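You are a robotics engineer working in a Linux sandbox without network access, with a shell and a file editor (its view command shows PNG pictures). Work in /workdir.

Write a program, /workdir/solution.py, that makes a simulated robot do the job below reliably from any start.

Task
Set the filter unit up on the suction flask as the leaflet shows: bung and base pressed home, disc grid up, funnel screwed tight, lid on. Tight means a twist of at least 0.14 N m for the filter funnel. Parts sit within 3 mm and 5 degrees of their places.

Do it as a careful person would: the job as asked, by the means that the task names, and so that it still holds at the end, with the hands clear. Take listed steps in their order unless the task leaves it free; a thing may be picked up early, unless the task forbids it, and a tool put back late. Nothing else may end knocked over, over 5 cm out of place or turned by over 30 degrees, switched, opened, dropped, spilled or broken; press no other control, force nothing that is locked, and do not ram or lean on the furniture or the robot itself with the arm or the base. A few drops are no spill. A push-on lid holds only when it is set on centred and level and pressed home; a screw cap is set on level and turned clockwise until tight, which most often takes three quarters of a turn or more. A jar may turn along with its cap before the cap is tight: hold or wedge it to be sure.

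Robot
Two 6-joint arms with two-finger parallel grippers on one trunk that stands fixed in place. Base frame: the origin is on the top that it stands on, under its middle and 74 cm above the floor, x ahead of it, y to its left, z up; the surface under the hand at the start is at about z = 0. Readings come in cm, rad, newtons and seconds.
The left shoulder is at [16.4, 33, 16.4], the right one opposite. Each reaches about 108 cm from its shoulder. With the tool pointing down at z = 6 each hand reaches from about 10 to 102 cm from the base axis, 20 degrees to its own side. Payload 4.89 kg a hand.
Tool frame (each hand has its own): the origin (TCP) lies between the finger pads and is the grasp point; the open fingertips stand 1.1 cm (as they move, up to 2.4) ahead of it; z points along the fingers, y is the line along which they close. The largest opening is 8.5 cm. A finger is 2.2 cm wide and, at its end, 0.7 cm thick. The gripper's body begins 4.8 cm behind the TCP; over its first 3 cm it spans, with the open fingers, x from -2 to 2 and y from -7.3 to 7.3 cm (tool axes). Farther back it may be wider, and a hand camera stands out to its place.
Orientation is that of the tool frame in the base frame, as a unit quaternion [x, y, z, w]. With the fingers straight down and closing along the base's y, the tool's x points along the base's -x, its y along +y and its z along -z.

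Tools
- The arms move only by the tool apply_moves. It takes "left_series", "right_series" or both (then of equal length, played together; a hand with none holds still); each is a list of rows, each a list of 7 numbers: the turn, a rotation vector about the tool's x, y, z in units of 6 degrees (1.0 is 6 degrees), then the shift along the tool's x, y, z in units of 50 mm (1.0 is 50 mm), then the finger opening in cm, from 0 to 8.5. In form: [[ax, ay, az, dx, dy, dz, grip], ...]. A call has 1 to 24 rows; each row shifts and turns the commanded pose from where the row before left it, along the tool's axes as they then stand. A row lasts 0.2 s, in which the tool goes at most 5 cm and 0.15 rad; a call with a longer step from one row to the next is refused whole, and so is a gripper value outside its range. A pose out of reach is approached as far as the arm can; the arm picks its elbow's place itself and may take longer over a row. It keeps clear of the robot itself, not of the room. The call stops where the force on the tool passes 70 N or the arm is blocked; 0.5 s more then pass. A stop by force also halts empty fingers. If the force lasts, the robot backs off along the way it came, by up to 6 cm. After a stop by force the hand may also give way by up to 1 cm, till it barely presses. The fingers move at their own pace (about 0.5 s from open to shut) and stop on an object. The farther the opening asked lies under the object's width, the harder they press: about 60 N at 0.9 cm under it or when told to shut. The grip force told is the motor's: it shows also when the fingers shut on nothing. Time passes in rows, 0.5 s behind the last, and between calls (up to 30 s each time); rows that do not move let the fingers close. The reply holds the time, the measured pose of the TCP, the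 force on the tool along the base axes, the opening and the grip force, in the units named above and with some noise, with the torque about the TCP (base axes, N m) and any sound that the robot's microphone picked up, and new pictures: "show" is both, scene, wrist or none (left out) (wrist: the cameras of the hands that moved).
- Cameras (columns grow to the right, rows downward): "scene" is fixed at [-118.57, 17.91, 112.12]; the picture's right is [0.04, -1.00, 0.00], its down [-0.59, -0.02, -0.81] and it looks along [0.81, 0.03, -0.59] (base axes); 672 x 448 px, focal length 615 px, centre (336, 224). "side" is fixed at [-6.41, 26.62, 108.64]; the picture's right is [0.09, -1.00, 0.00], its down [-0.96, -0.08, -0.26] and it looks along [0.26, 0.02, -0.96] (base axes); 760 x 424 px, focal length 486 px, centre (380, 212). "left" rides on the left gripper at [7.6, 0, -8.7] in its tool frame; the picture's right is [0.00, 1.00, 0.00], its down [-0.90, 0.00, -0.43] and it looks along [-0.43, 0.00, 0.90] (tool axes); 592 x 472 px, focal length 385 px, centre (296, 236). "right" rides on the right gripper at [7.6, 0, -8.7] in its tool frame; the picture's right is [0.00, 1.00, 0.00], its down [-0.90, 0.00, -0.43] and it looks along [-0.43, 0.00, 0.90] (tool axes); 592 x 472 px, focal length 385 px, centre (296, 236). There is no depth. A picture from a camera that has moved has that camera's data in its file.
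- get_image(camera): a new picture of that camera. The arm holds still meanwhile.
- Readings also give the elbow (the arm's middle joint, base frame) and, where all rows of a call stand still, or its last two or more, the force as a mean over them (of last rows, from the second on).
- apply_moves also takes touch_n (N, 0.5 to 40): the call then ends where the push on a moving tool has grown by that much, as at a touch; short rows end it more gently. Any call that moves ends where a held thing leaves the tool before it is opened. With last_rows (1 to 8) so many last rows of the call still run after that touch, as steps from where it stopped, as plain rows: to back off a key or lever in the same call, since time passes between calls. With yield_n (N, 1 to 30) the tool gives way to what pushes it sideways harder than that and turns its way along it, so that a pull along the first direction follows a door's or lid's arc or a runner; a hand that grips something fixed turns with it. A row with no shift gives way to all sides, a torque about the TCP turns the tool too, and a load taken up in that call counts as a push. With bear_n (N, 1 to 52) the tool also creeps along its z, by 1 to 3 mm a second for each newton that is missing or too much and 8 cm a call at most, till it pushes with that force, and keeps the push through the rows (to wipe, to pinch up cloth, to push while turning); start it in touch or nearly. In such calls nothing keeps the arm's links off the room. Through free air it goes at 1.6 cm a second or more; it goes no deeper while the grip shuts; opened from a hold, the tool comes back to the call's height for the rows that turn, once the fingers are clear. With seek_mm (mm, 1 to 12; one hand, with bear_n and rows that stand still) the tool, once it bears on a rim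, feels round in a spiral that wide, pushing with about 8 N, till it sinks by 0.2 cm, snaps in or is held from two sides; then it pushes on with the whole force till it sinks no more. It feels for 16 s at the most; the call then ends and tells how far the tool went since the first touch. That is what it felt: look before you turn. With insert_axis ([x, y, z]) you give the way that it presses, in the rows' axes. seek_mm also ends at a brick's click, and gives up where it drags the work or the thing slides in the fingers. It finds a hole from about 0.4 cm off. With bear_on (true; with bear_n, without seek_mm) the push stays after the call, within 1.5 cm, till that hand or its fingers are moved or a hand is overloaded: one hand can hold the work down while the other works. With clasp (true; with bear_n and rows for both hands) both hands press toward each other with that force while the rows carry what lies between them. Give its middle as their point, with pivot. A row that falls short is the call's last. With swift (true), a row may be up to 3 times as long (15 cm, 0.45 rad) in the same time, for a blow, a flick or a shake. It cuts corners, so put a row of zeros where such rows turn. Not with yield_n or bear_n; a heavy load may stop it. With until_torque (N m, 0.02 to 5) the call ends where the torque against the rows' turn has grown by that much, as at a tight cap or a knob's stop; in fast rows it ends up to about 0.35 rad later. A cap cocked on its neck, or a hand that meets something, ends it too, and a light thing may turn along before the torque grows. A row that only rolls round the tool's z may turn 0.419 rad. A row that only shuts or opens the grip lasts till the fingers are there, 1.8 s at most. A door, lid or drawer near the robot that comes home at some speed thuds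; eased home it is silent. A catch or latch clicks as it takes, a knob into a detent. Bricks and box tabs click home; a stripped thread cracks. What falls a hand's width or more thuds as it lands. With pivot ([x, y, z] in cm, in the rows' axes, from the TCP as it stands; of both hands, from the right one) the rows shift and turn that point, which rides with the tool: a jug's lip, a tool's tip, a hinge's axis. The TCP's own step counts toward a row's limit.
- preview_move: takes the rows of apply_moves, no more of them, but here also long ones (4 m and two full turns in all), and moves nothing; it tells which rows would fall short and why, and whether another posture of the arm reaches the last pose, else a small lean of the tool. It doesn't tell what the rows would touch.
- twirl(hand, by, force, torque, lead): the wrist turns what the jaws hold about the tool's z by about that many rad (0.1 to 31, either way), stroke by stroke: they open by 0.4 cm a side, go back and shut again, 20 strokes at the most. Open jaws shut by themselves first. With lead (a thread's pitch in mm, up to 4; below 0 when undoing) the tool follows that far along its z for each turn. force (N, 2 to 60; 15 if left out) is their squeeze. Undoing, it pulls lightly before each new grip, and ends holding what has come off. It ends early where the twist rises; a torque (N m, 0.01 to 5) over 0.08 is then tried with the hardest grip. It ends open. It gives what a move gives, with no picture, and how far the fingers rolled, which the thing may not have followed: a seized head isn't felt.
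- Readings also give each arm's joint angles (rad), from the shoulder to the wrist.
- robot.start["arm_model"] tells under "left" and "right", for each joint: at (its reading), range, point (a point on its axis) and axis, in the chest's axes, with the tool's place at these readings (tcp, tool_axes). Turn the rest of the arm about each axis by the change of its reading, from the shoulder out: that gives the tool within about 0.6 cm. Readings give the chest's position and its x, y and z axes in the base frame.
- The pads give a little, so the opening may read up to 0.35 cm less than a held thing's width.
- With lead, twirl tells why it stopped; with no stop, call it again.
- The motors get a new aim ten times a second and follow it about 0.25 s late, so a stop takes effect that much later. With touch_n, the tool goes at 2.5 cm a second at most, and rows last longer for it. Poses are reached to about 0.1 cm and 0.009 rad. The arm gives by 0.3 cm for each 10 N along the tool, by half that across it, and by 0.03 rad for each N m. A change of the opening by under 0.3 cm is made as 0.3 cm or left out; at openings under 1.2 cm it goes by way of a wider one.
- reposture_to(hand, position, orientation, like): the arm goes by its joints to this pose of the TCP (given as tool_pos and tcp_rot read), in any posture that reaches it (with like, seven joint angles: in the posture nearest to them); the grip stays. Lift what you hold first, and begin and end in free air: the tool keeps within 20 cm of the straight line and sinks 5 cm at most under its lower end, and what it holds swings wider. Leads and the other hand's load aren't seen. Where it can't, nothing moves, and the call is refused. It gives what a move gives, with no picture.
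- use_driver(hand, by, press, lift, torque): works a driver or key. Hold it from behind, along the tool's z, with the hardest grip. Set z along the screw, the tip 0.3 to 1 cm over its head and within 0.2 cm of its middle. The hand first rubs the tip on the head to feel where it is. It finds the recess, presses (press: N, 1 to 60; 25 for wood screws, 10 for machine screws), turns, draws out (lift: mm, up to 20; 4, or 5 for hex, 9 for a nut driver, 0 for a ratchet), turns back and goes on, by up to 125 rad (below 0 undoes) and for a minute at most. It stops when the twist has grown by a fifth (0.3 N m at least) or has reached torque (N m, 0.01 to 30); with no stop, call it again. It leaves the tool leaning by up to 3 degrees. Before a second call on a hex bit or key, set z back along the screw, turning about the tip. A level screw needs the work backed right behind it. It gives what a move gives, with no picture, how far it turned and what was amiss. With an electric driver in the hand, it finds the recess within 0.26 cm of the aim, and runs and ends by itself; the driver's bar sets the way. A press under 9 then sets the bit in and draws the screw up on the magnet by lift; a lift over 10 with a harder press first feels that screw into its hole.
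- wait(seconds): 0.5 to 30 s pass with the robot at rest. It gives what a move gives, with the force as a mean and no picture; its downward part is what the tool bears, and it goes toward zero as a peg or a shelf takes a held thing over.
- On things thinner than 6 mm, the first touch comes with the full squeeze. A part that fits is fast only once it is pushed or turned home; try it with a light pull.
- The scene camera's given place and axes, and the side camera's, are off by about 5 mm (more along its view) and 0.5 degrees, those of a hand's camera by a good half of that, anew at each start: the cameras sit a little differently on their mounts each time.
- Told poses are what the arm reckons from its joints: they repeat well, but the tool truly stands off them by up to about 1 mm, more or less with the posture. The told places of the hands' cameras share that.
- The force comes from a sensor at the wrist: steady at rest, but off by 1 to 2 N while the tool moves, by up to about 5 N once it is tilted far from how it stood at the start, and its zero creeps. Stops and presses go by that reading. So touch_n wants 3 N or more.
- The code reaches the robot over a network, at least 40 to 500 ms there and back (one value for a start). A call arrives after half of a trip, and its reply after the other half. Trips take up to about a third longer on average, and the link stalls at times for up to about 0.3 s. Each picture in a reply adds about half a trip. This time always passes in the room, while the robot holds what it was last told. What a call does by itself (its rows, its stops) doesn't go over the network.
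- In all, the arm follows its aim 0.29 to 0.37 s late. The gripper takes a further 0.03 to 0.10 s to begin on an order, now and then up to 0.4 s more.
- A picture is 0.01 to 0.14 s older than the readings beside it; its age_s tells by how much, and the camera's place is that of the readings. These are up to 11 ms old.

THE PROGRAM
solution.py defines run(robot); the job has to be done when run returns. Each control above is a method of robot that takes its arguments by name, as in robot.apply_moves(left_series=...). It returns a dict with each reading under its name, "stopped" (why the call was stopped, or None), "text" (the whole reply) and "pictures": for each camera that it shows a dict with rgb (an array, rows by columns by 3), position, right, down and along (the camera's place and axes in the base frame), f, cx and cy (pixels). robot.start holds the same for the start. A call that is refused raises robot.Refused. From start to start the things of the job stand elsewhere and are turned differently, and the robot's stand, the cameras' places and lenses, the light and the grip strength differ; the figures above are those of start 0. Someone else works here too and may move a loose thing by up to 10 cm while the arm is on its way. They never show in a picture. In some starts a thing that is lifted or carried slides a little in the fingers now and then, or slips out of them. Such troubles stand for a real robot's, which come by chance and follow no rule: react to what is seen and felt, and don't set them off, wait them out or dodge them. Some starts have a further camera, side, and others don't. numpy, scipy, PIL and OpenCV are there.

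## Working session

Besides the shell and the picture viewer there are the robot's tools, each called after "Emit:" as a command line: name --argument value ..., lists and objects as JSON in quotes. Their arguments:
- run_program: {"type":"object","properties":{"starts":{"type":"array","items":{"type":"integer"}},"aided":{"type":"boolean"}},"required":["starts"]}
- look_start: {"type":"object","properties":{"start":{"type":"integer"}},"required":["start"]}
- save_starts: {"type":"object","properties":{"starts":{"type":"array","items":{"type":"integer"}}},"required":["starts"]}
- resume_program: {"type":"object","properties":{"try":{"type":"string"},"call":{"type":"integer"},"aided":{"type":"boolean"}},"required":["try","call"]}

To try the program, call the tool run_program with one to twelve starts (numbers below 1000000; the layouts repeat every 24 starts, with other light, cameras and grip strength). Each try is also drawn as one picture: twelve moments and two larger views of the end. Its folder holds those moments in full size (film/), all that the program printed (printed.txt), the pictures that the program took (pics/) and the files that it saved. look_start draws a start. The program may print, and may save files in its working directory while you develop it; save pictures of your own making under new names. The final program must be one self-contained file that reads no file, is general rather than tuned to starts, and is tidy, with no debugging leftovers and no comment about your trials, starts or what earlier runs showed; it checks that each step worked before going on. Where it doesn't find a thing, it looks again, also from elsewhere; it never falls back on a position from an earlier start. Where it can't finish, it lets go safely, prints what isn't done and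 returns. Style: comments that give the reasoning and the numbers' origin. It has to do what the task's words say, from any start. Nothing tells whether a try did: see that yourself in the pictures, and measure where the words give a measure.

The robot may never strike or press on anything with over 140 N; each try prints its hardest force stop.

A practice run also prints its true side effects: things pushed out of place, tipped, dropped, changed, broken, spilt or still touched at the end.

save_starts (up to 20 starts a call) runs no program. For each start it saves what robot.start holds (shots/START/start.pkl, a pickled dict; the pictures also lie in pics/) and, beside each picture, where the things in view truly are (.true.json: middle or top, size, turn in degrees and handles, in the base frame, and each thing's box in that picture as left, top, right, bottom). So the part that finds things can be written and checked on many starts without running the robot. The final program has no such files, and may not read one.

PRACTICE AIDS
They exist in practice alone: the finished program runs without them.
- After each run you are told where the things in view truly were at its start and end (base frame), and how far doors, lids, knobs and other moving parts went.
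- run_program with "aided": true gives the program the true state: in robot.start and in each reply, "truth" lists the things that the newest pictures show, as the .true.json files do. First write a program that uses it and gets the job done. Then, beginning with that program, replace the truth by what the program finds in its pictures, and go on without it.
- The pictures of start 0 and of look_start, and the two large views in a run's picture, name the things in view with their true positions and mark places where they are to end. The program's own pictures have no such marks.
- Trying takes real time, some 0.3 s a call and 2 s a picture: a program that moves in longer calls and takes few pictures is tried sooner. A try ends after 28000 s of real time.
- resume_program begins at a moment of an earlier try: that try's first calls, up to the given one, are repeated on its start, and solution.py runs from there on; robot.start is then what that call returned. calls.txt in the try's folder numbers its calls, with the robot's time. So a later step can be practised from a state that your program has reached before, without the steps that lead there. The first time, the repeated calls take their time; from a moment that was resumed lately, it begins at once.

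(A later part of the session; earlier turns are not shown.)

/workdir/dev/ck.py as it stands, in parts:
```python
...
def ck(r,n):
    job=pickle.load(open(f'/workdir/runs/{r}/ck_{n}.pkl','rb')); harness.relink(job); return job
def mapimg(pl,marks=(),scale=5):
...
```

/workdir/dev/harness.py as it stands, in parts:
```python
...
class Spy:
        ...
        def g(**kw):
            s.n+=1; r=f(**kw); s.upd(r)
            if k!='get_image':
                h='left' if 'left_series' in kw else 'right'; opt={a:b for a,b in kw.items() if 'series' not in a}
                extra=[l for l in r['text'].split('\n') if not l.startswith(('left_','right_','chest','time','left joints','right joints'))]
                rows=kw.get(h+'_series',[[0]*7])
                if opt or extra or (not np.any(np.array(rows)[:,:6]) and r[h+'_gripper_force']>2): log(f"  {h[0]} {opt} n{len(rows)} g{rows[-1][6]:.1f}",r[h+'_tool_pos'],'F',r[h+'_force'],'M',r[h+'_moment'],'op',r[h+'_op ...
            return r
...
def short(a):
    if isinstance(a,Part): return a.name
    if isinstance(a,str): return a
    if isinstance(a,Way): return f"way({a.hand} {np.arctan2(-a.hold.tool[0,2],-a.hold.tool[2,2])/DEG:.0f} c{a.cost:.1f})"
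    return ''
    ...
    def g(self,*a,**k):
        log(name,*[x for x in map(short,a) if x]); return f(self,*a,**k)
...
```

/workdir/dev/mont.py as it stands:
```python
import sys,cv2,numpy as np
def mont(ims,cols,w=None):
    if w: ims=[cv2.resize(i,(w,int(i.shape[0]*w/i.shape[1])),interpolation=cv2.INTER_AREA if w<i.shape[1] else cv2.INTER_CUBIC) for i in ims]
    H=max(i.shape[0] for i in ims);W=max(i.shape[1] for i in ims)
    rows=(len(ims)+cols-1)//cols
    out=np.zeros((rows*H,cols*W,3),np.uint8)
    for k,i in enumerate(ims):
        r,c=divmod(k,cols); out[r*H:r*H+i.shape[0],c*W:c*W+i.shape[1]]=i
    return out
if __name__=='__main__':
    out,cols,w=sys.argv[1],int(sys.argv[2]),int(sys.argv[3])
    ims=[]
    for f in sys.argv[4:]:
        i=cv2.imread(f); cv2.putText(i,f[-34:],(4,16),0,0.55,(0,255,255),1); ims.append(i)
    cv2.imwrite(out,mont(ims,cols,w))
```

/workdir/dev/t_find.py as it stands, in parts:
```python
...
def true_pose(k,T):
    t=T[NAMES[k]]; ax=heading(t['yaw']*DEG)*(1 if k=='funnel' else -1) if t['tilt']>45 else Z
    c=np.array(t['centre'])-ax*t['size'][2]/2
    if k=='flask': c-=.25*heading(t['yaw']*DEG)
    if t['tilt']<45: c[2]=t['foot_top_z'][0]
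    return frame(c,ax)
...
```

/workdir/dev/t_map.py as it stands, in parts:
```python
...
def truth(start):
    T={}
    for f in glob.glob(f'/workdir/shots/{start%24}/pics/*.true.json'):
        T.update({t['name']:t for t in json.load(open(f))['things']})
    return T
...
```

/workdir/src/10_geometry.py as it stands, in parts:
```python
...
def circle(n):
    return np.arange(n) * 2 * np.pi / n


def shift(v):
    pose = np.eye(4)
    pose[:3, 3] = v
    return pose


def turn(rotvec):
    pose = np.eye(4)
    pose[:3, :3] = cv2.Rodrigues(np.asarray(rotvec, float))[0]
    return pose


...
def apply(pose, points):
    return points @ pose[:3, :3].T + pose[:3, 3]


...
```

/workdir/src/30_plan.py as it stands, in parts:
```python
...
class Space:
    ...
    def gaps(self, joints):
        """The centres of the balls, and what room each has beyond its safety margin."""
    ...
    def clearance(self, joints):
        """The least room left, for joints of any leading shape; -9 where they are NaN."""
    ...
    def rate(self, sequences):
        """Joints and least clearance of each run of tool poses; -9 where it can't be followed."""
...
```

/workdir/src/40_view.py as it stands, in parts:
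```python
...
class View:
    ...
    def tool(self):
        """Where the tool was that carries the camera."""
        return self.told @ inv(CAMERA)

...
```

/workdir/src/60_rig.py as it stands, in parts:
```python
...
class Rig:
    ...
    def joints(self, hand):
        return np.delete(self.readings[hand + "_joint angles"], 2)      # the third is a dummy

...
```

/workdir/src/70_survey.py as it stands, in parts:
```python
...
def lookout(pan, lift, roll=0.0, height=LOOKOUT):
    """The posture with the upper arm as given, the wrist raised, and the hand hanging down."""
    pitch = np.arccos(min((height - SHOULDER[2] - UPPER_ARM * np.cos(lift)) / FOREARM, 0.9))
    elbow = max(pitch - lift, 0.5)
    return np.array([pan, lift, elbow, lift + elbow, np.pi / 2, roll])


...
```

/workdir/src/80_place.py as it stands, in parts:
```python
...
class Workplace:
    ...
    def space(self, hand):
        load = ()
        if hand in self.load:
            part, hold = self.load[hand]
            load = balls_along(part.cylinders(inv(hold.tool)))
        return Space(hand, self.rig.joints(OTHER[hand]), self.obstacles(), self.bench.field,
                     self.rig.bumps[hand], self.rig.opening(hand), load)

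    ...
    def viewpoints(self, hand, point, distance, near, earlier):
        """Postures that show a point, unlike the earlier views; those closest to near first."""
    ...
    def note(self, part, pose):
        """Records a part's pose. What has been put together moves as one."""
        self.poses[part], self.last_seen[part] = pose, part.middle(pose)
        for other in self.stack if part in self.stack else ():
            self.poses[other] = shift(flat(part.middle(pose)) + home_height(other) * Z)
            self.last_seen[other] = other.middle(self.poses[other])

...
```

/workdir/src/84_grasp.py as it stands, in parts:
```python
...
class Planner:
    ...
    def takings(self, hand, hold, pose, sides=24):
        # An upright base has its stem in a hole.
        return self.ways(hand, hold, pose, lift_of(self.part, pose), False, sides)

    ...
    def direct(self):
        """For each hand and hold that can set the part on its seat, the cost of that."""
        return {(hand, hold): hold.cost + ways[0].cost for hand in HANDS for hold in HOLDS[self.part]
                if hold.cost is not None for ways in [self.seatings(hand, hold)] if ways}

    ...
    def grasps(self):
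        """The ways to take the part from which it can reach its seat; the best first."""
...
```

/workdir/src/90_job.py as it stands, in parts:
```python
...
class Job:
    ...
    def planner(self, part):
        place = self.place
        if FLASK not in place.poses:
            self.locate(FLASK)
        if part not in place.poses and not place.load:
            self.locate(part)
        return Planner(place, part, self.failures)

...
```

View /workdir/runs/037_start8/film.png

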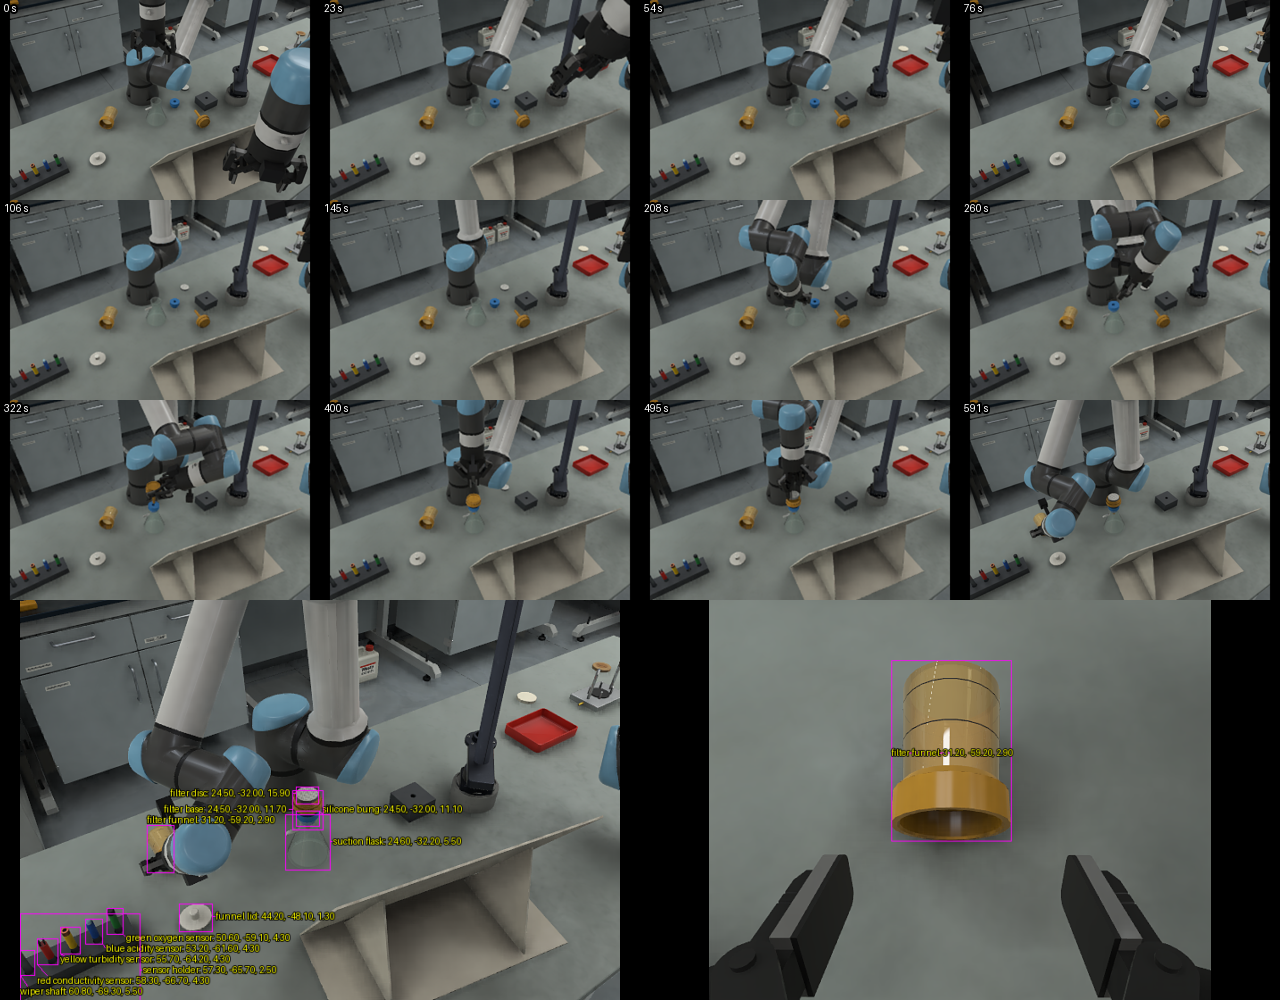

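```bash
cd /workdir; cat src/30_plan.py; cat dev/ck.py
```

```text
# ---------------------------------------------------------------------------
# Keeping clear of the room, and finding ways through it.
# ---------------------------------------------------------------------------

GRID_LOW = np.array([-50.0, -125.0, 0.0])   # the map has 1 cm cells and covers both arms' reach
GRID_SIZE = np.array([175, 250, 50])
STOREYS = np.arange(GRID_SIZE[2])


def cells(points):
    """The map's indices of points, given with two coordinates or with three."""
    n = points.shape[-1]
    index = np.clip(np.rint(points - GRID_LOW[:n]).astype(int), 0, GRID_SIZE[:n] - 1)
    return tuple(np.moveaxis(index, -1, 0))


def under(heights):
    return (STOREYS <= heights[:, :, None]) & (heights[:, :, None] > 0)


def distance_field(solid):
    if not solid.any():
        return np.full(GRID_SIZE, 99.0, np.float32)
    field = ndimage.distance_transform_edt(~solid).astype(np.float32)
    field[:, :, -1] = 99.0      # points above the map are looked up in its top layer
    return field


class Space:
    """Where one arm may be, with a given finger opening and load, while the other stands still.

    bumps are postures to keep away from, and work the cylinders that the hand
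    may touch, but not the links.
    """

    def __init__(self, hand, other_joints, obstacles, field, bumps, opening, load=(), work=()):
        self.hand, self.field, self.bumps, self.work = hand, field, bumps, work
        self.obstacles = np.array(MAST + COLUMN[OTHER[hand]] + obstacles
                                  + arm_cylinders(OTHER[hand], other_joints))
        self.on_the_tool = np.vstack([gripper_balls(opening), CAMERA_BALLS, np.reshape(load, (-1, 4))])
        radii = np.r_[ARM_BALLS[:, -1], self.on_the_tool[:, -1]]
        # Fingertips must come close to things, and the shoulder can't help it; the rest has no need to.
        self.keep_off = radii + np.minimum(0.7, 0.18 * radii)
        self.keep_off[:BEYOND_SHOULDER] -= 0.3
        self.keep_off_self = radii + 0.7

    def gaps(self, joints):
        """The centres of the balls, and what room each has beyond its safety margin."""
        centres = robot_balls(self.hand, joints, self.on_the_tool)[0]
        arm, wrist, hand = slice(len(ARM_BALLS)), slice(FIRST_OF_WRIST, None), slice(len(ARM_BALLS), None)
        gap = np.minimum(centres[..., 2], distance_to_cylinders(centres, self.obstacles))
        if len(self.work):
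            gap[:, arm] = np.minimum(gap[:, arm], distance_to_cylinders(centres[:, arm], self.work))
        # The map is good to about one cell.
        mapped = ndimage.map_coordinates(self.field, np.moveaxis(centres - GRID_LOW, -1, 0), order=1, mode="nearest")
        gap = np.minimum(gap, mapped - 0.8) - self.keep_off
        for bump, weights in self.bumps:
            gap[:, 0] = np.minimum(gap[:, 0], norm((joints - bump) * weights) / 4 - 2)
        # The wrist and the hand can also meet the arm that carries them.
        # The radii are those within which preview_move refuses to bring a fingertip.
        shoulder, side, upper, _, fore = links(self.hand, joints).transpose(1, 0, 2)[:5]
        elbow = shoulder + UPPER_ARM * upper + FORE_SIDE * side
        own = np.full_like(gap, 99.0)
        own[:, wrist] = distance_to_cylinders(centres[:, wrist], COLUMN[self.hand]) - 1.3
        for which, start, axis, length, radius in (
                (wrist, shoulder, side, UPPER_SIDE, 8.2),
                (wrist, shoulder + UPPER_SIDE * side + 2.5 * upper, upper, 0.0, 9.7),
                (wrist, shoulder + UPPER_SIDE * side, upper, UPPER_ARM, UPPER_GIRTH),
                (wrist, shoulder + UPPER_SIDE * side + 38 * upper, upper, 0.0, 11.0),
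                (hand, elbow, fore, FOREARM, 5.3),
                (hand, elbow + FOREARM * fore - 2 * side, side, 15.0, 4.4)):
            offset = centres[:, which] - start[:, None]
            along = np.clip(offset @ axis[:, :, None], 0, length)
            own[:, which] = np.minimum(own[:, which], norm(offset - along * axis[:, None]) - radius)
        return centres, np.minimum(gap, own - self.keep_off_self)

    def clearance(self, joints):
        """The least room left, for joints of any leading shape; -9 where they are NaN."""
        rows = np.reshape(joints, (-1, 6))
        result = np.full(len(rows), -9.0)
        valid = np.flatnonzero(~np.isnan(rows[:, 0]))
        for k in range(0, len(valid), 100):
            result[valid[k:k + 100]] = self.gaps(rows[valid[k:k + 100]])[1].min(1)
        return result.reshape(np.shape(joints)[:-1])

    def rate(self, sequences):
        """Joints and least clearance of each run of tool poses; -9 where it can't be followed."""
        joints = joints_for(self.hand, np.asarray(sequences))
        # A step of more than 2 rad means that a joint would have to pass its end.
        whole = ~np.isnan(joints).any((1, 2)) & ~(np.abs(np.diff(joints, axis=1)) > 2).any((1, 2))
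        room = np.full(len(joints), -9.0)
        room[whole] = self.clearance(joints[whole]).min(1, initial=99.0)
        return joints, room


def between(a, b, spacing):
    """Joints from a (left out) to b, the arm's outline moving by about spacing cm a step."""
    steps = int(norm((b - a) * LEVER) / spacing) + 1
    return a + np.outer(np.arange(1, steps + 1) / steps, b - a)


class Route:
    """A search for a way between two postures, as corners with straight joint moves between."""

    def __init__(self, space, start, goal, berth):
        self.space, self.start, self.goal = space, start, goal
        self.ends, self.end_gaps = space.gaps(np.array([start, goal]))
        self.berth, self.flare = np.full(self.ends.shape[1], berth), min(0.2, 0.15 * berth)
        self.berth[:BEYOND_SHOULDER] = 0.0      # the shoulder has no way round anything
        self.random = np.random.default_rng(0)

    def allowed(self, joints):
        """Each ball keeps the whole berth, except near where it begins and ends."""
        centres, gaps = self.space.gaps(joints)
        away = norm(centres[:, None] - self.ends)
        need = np.minimum(self.berth, np.min(self.end_gaps - 0.2 + self.flare * away, axis=1))
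        return bool(np.all(gaps >= need))

    def free(self, a, b):
        steps = between(a, b, 1.5)
        return self.allowed(steps[::-6]) and self.allowed(steps)

    def drawn_back(self, joints, back, up):
        pose = tool_poses(self.space.hand, joints)[0]
        return joints_for(self.space.hand, shift(up * Z) @ pose @ shift(-back * Z))

    def over_the_top(self):
        """Straight, or else up, across and down, as low as will do."""
        if self.free(self.start, self.goal):
            return [self.start, self.goal]
        exits = []
        for end in (self.start, self.goal):
            options = [(back + up, self.drawn_back(end, back, up))
                       for back, up in ((0, 4), (5, 0), (0, 9), (5, 9), (0, 16), (0, 24), (0, 34))]
            exits.append([(0, end)] + [(cost, q) for cost, q in options
                                       if not np.isnan(q[0]) and self.free(end, q)])
        for (_, a), (_, b) in sorted(itertools.product(*exits), key=lambda p: p[0][0] + p[1][0]):
            if self.free(a, b):
                return [self.start, a, b, self.goal]
        return None

    def sample(self):
        if self.random.random() < 0.25:
            return self.random.uniform(PLAN_LOW, PLAN_HIGH)
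        middle = self.start + self.random.random(6) * (self.goal - self.start)
        return np.clip(middle + self.random.normal(0, 0.5, 6), PLAN_LOW, PLAN_HIGH)

    def grow(self, tree, target):
        """Extends a tree toward target as far as is free. Gives the node where it got to."""
        nodes, parents = tree
        last = int(np.argmin(norm((np.array(nodes) - target) * LEVER)))
        for step in between(nodes[last], target, 10.0):
            if not self.allowed(between(nodes[last], step, 1.5)):
                break
            nodes.append(step)
            parents.append(last)
            last = len(nodes) - 1
        return last

    def by_trees(self, rounds):
        """Two random trees, grown toward each other (RRT-Connect)."""
        trees = [([self.start], [-1]), ([self.goal], [-1])]
        for k in range(rounds):
            first, second = k % 2, 1 - k % 2
            tips = {first: self.grow(trees[first], self.sample())}
            meeting = trees[first][0][tips[first]]
            tips[second] = self.grow(trees[second], meeting)
            if np.allclose(trees[second][0][tips[second]], meeting):
                halves = [[], []]
                for side, node in tips.items():
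                    while node >= 0:
                        halves[side].append(trees[side][0][node])
                        node = trees[side][1][node]
                return halves[0][::-1] + halves[1][1:]
        return None

    def shortened(self, corners):
        kept, at = [corners[0]], 0
        while at < len(corners) - 1:
            at = next(k for k in range(len(corners) - 1, at, -1)
                      if k == at + 1 or self.free(corners[at], corners[k]))
            kept.append(corners[at])
        return kept

    def find(self, rounds):
        corners = self.over_the_top()
        if corners is None:
            corners = self.by_trees(rounds)
            if corners is None:
                return None
            # Cutting from either end in turn takes most of the random detours out.
            for _ in range(2):
                corners = self.shortened(corners)[::-1]
                corners = [corners[0]] + [q for a, b in zip(corners, corners[1:])
                                          for q in between(a, b, 12.0)]
        return self.shortened(corners)


def find_route(space, start, goal, wide):
    """A way with a wide berth, or failing that with a smaller one; None if there is none."""
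    routes = (Route(space, start, goal, berth).find(rounds)
              for berth, rounds in ((wide, 200), (0.4 * wide, 400), (0.2, 400)))
    return next(filter(None, routes), None)
from t_find import *
import harness
def ck(r,n):
    job=pickle.load(open(f'/workdir/runs/{r}/ck_{n}.pkl','rb')); harness.relink(job); return job
def mapimg(pl,marks=(),scale=5):
    H=pl.bench.heights; im=cv2.applyColorMap(np.uint8(np.clip(H*9,0,255)),cv2.COLORMAP_JET); im[H==0]=90; im[(H>pl.bench.measured())]//=2
    im=cv2.resize(im,None,fx=scale,fy=scale,interpolation=0)
    px=lambda p:(int((p[1]-GRID_LOW[1]+.5)*scale),int((p[0]-GRID_LOW[0]+.5)*scale))
    for p,P in pl.poses.items(): cv2.circle(im,px(p.middle(P)),int(p.radius*scale),(255,255,255),1); cv2.putText(im,p.name[:2],px(p.middle(P)),0,.4,(255,255,255))
    for b in pl.rig.balls():
        if b[2]<20: cv2.circle(im,px(b),int(b[3]*scale),(0,0,0),1)
    for m in marks: cv2.circle(im,px(m),3,(255,0,255),-1)
    return im[20*scale:150*scale,35*scale:215*scale]
```

```bash
cd /workdir/dev; cat t_find.py; cat > /tmp/a.py <<'E'
import sys; sys.path.insert(0,'/workdir/dev')
from ck import *
job=ck('037_start8',323); pl=job.place; rig=job.rig
h='right'; q=rig.joints(h); print(q, rig.joints('left'))
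sp=pl.space(h); c,g=sp.gaps(q[None]); k=np.argsort(g[0])[:5]; print(k,g[0,k],c[0,k], len(ARM_BALLS),BEYOND_SHOULDER,FIRST_OF_WRIST)
P=job.planner(FUNNEL); W=P.grasps(); print([(harness.short(w),w.joints.round(2)) for w in W[:6]])
V=list(itertools.islice(pl.viewpoints(h,apply(pl.poses[FUNNEL],.7*FUNNEL.height*Z),26,W[0].joints,()),8)); print(np.round(V,2))
for pan in np.arange(-2.5,2.5,.2): print(round(pan,1),np.round([sp.clearance(lookout(pan,l,0,89)) for l in (-.6,-.3,0,.3,.6)],1))
cv2.imwrite('/workdir/v/m8.png',mapimg(pl))
job=ck('037_start13',219); cv2.imwrite('/workdir/v/m13.png',mapimg(job.place))
E
python3 /tmp/a.py; cd ../v; python3 ../dev/mont.py m.png 1 900 m8.png m13.png
```

```text
from t_map import *
def true_pose(k,T):
    t=T[NAMES[k]]; ax=heading(t['yaw']*DEG)*(1 if k=='funnel' else -1) if t['tilt']>45 else Z
    c=np.array(t['centre'])-ax*t['size'][2]/2
    if k=='flask': c-=.25*heading(t['yaw']*DEG)
    if t['tilt']<45: c[2]=t['foot_top_z'][0]
    return frame(c,ax)
def prep(s):
    S=load(runof(s))
    for h in HANDS:
        V=[v for v in S['views'] if v.name==h]; M=mount_of(V,8.5)[0]
        for v in V: v.pose=v.told@M
    return S
def one(s):
    try: S=prep(s)
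    except IndexError: return ''
    T=truth(s); H=S['bench'].measured(); region=within(75,S['focus'])&(ndimage.grey_erosion(H,3)<13); o=f'{s:2d}'; t=time.time()
    for p in PARTS:
        if len(sys.argv)>2 and p.name not in sys.argv[2]: continue
        F=sightings(p,S['stations'],region,H); P=true_pose(p.name,T)
        good=[f for f in F if norm(p.middle(f.pose)-p.middle(P))<3]; bad=[f for f in F if f not in good]
        o+=f' |{p.name[:2]} '+('%.2f %.1f %3.0f'%(good[0].merit,norm(p.middle(good[0].pose)-p.middle(P)),angle(good[0].pose[:3,2],P[:3,2])/DEG) if good else '   MISSED   ')+(' (%.2f)'%bad[0].merit if bad else '       ')
    return o+' %.0fs'%(time.time()-t)
if __name__=='__main__':
    from multiprocessing import Pool
    cv2.setNumThreads(1)
    for o in Pool(2).imap(one,eval(sys.argv[1])): o and print(o)
[-0.31  0.13  2.29  1.99  2.24 -0.94] [0.28 0.   0.69 0.69 1.57 2.05]
[74 75  3 55 70] [0.54 2.75 3.38 3.55 3.65] [[ 37.23 -52.79  20.52]
 [ 39.65 -50.4   19.41]
 [ 10.16 -28.84  15.8 ]
 [ 38.26 -57.5    7.49]
 [ 32.49 -51.63   7.51]] 43 7 30
[('way(right 45 c2.3)', array([-1.74, -0.06,  2.43,  1.67,  1.14,  0.46])), ('way(right 45 c3.2)', array([-1.9 , -0.18,  2.55,  1.67,  1.07,  0.16]))]
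[[-1.84 -0.1   2.24  1.41  1.21  0.38]
 [-1.76 -0.18  2.24  1.45  1.23  1.4 ]
 [-1.61 -0.11  2.16  1.46  1.29  0.39]
 [-1.82 -0.23  2.28  1.45  1.21 -0.49]
 [-1.6  -0.31  2.26  1.54  1.29  1.01]
 [-2.11 -0.06  2.35  1.36  1.15  0.29]
 [-1.73 -0.45  2.35  1.53  1.24  0.26]
 [-1.93 -0.43  2.39  1.43  1.18  0.58]]
-2.5 [6.6 6.9 6.9 6.9 6.9]
-2.3 [6.6 6.9 6.9 6.9 6.9]
-2.1 [5.1 6.8 6.7 6.5 6.4]
-1.9 [2.7 4.2 4.3 4.1 4. ]
-1.7 [0.6 1.6 1.6 1.4 1.3]
-1.5 [-1.4 -0.8 -0.9 -1.1 -1.2]
-1.3 [-2.7 -2.8 -2.9 -3.  -3.1]
-1.1 [-3.8 -3.9 -3.9 -3.9 -3.9]
-0.9 [-3.5 -3.4 -3.4 -3.3 -3.2]
-0.7 [-1.9 -1.8 -1.6 -1.5 -1.9]
-0.5 [0.5 0.6 0.8 0.9 0. ]
-0.3 [3.1 3.3 3.5 3.4 2. ]
-0.1 [5.7 5.8 5.8 5.8 4.3]
0.1 [5.8 5.7 5.7 5.8 5.8]
0.3 [6.3 6.3 6.4 6.5 6.6]
0.5 [6.6 6.9 6.9 6.9 6.9]
0.7 [ 6.6  6.9  6.9  2.3 -0.7]
0.9 [ 6.6  6.9  6.9  2.9 -7.8]
1.1 [ 6.6  6.9  6.9  5.  -3.5]
1.3 [ 6.6  6.9  5.9  2.7 -9.7]
1.5 [  6.6   6.9   1.    3.3 -11.3]
1.7 [ 6.6  6.9 -0.3 -3.4 -2.8]
1.9 [ 6.6  6.9  3.3 -5.1 -5.7]
2.1 [ 6.6  6.9  6.9 -1.8 -4. ]
2.3 [6.6 6.9 6.9 1.9 4.9]Traceback (most recent call last):
  File "/tmp/a.py", line 10, in <module>
    job=ck('037_start13',219); cv2.imwrite('/workdir/v/m13.png',mapimg(job.place))
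  File "/workdir/dev/ck.py", line 4, in ck
    job=pickle.load(open(f'/workdir/runs/{r}/ck_{n}.pkl','rb')); harness.relink(job); return job
                    ~~~~^^^^^^^^^^^^^^^^^^^^^^^^^^^^^^^^^^^^^^
FileNotFoundError: [Errno 2] No such file or directory: '/workdir/runs/037_start13/ck_219.pkl'
```

View /workdir/v/m.png

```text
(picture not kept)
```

View /workdir/runs/037_start13/film.png

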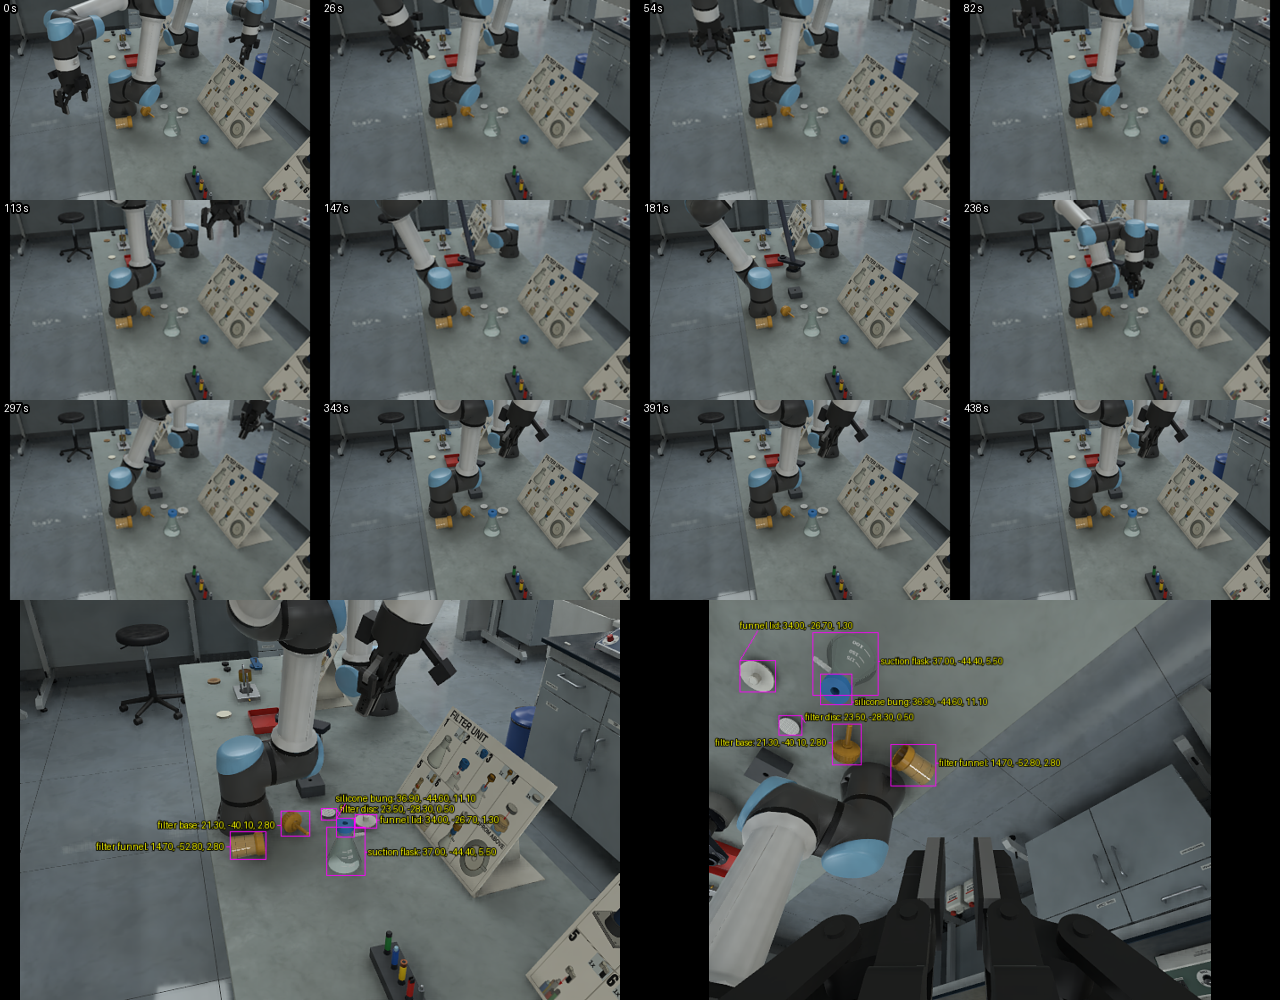

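```bash
cd /workdir/dev; ls ../runs/037_start13/ck*; cat > /tmp/a.py <<'E'
import sys; sys.path.insert(0,'/workdir/dev')
from ck import *
job=ck('037_start13',197); pl=job.place; rig=job.rig
T=truth(13); pl.note(BASE,true_pose('base',T))
print(rig.joints('left'),rig.joints('right'))
cv2.imwrite('/workdir/v/m13.png',mapimg(pl))
P=job.planner(BASE); print(P.parked)
print([(k[0],round(np.arctan2(-k[1].tool[0,2],-k[1].tool[2,2])/DEG),round(v,1)) for k,v in P.direct.items()])
tk=[w for h in HANDS for hold in HOLDS[BASE] for w in P.takings(h,hold,pl.poses[BASE])]
print([harness.short(w) for w in tk])
for h in HANDS:
  best=[]
  for hold in HOLDS[BASE]:
    pose=pl.poses[BASE]; tools=pose@np.array([turn(s*Z) for s in circle(24)])@hold.tool
    tools=tools[(tools[:,2,2]<.05)&(abs(tools[:,2,1])<.6)]
    if not len(tools): continue
    runs=np.stack([tools@shift(-6*Z),tools@shift(-3*Z),tools,shift(1.5*Z)@tools,shift(3*Z)@tools],1)
    sp=P.space(h,hold.width,pose); J,l=sp.rate(runs); k=np.argmax(l)
    if l[k]>-9:
        c,g=sp.gaps(J[k]); i,b=np.unravel_index(np.argmin(g),g.shape); print(h,round(np.arctan2(-hold.tool[0,2],-hold.tool[2,2])/DEG),l[k].round(2),i,b,c[i,b],J[k,2])
E
python3 /tmp/a.py
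```

```text
../runs/037_start13/ck_0.pkl
../runs/037_start13/ck_139.pkl
../runs/037_start13/ck_154.pkl
../runs/037_start13/ck_175.pkl
../runs/037_start13/ck_197.pkl
[ 0.17  0.    0.7   0.7   1.57 -1.4 ] [-0.63  0.28  0.73  0.72  1.78  2.55]
{'left': array([ 0.17,  0.  ,  0.7 ,  0.7 ,  1.57, -1.4 ]), 'right': array([ 1.27, -0.6 ,  1.05,  0.45,  1.57,  2.55])}
[('right', -90, np.float64(4.8)), ('right', -75, np.float64(4.3)), ('right', -60, np.float64(3.8)), ('right', -45, np.float64(3.4)), ('right', -30, np.float64(3.0)), ('right', -15, np.float64(2.5)), ('right', 0, np.float64(2.0)), ('right', 15, np.float64(1.5)), ('right', 30, np.float64(1.0)), ('right', 45, np.float64(1.1)), ('right', 60, np.float64(1.7)), ('right', 75, np.float64(3.2))]
[]
left -135 -6.41 2 3 [-6.06 35.27 16.14] [1.02 1.12 0.76 1.38 0.77 0.24]
left -120 -6.55 2 3 [-6.17 35.48 16.05] [1.04 0.96 1.09 1.91 0.86 0.5 ]
left -105 -6.8 2 3 [-6.4  35.93 16.01] [1.08 0.86 1.3  2.32 1.01 0.71]
left -90 -7.48 2 3 [-6.72 36.63 15.99] [1.14 0.81 1.45 2.65 1.21 0.86]
left -75 -8.18 2 3 [-7.08 37.57 15.99] [1.21 0.81 1.53 2.91 1.45 0.97]
left 75 -8.18 2 3 [-7.08 37.57 15.99] [ 1.21  0.81  1.53  2.91  1.45 -2.17]
left 90 -7.48 2 3 [-6.72 36.63 15.99] [ 1.14  0.81  1.45  2.65  1.21 -2.28]
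left 105 -6.8 2 3 [-6.4  35.93 16.01] [ 1.08  0.86  1.3   2.32  1.01 -2.43]
left 120 -6.55 2 3 [-6.17 35.48 16.05] [ 1.04  0.96  1.09  1.91  0.86 -2.64]
left 135 -6.41 2 3 [-6.06 35.27 16.14] [ 1.02  1.12  0.76  1.38  0.77 -2.9 ]
right -150 -2.9 0 77 [ 34.68 -47.61   7.1 ] [-0.75  0.21  2.49  1.58  1.67 -0.64]
right -135 -1.1 1 77 [ 31.13 -45.67   9.78] [-0.74 -0.1   2.61  1.69  1.67 -0.46]
right -120 -0.4 2 64 [ 20.47 -36.6    0.05] [-0.17 -0.13  2.61  1.84  1.92  0.44]
right -105 -1.68 4 74 [ 16.25 -31.68  16.52] [-0.07 -0.31  2.72  1.98  1.97  0.44]
right 105 -0.27 2 55 [ 20.7  -36.6    0.18] [-0.07 -0.31  2.72  1.98  1.97 -2.7 ]
right 120 -1.25 2 74 [ 30.66 -43.51   7.9 ] [-0.63 -0.42  2.71  1.79  1.71  2.89]
right 135 -2.97 0 74 [ 34.47 -48.06   7.96] [-0.89 -0.04  2.61  1.66  1.63  2.41]
right 150 -5.22 0 74 [ 36.17 -46.15   3.85] [-0.75  0.21  2.49  1.58  1.67  2.5 ]
```

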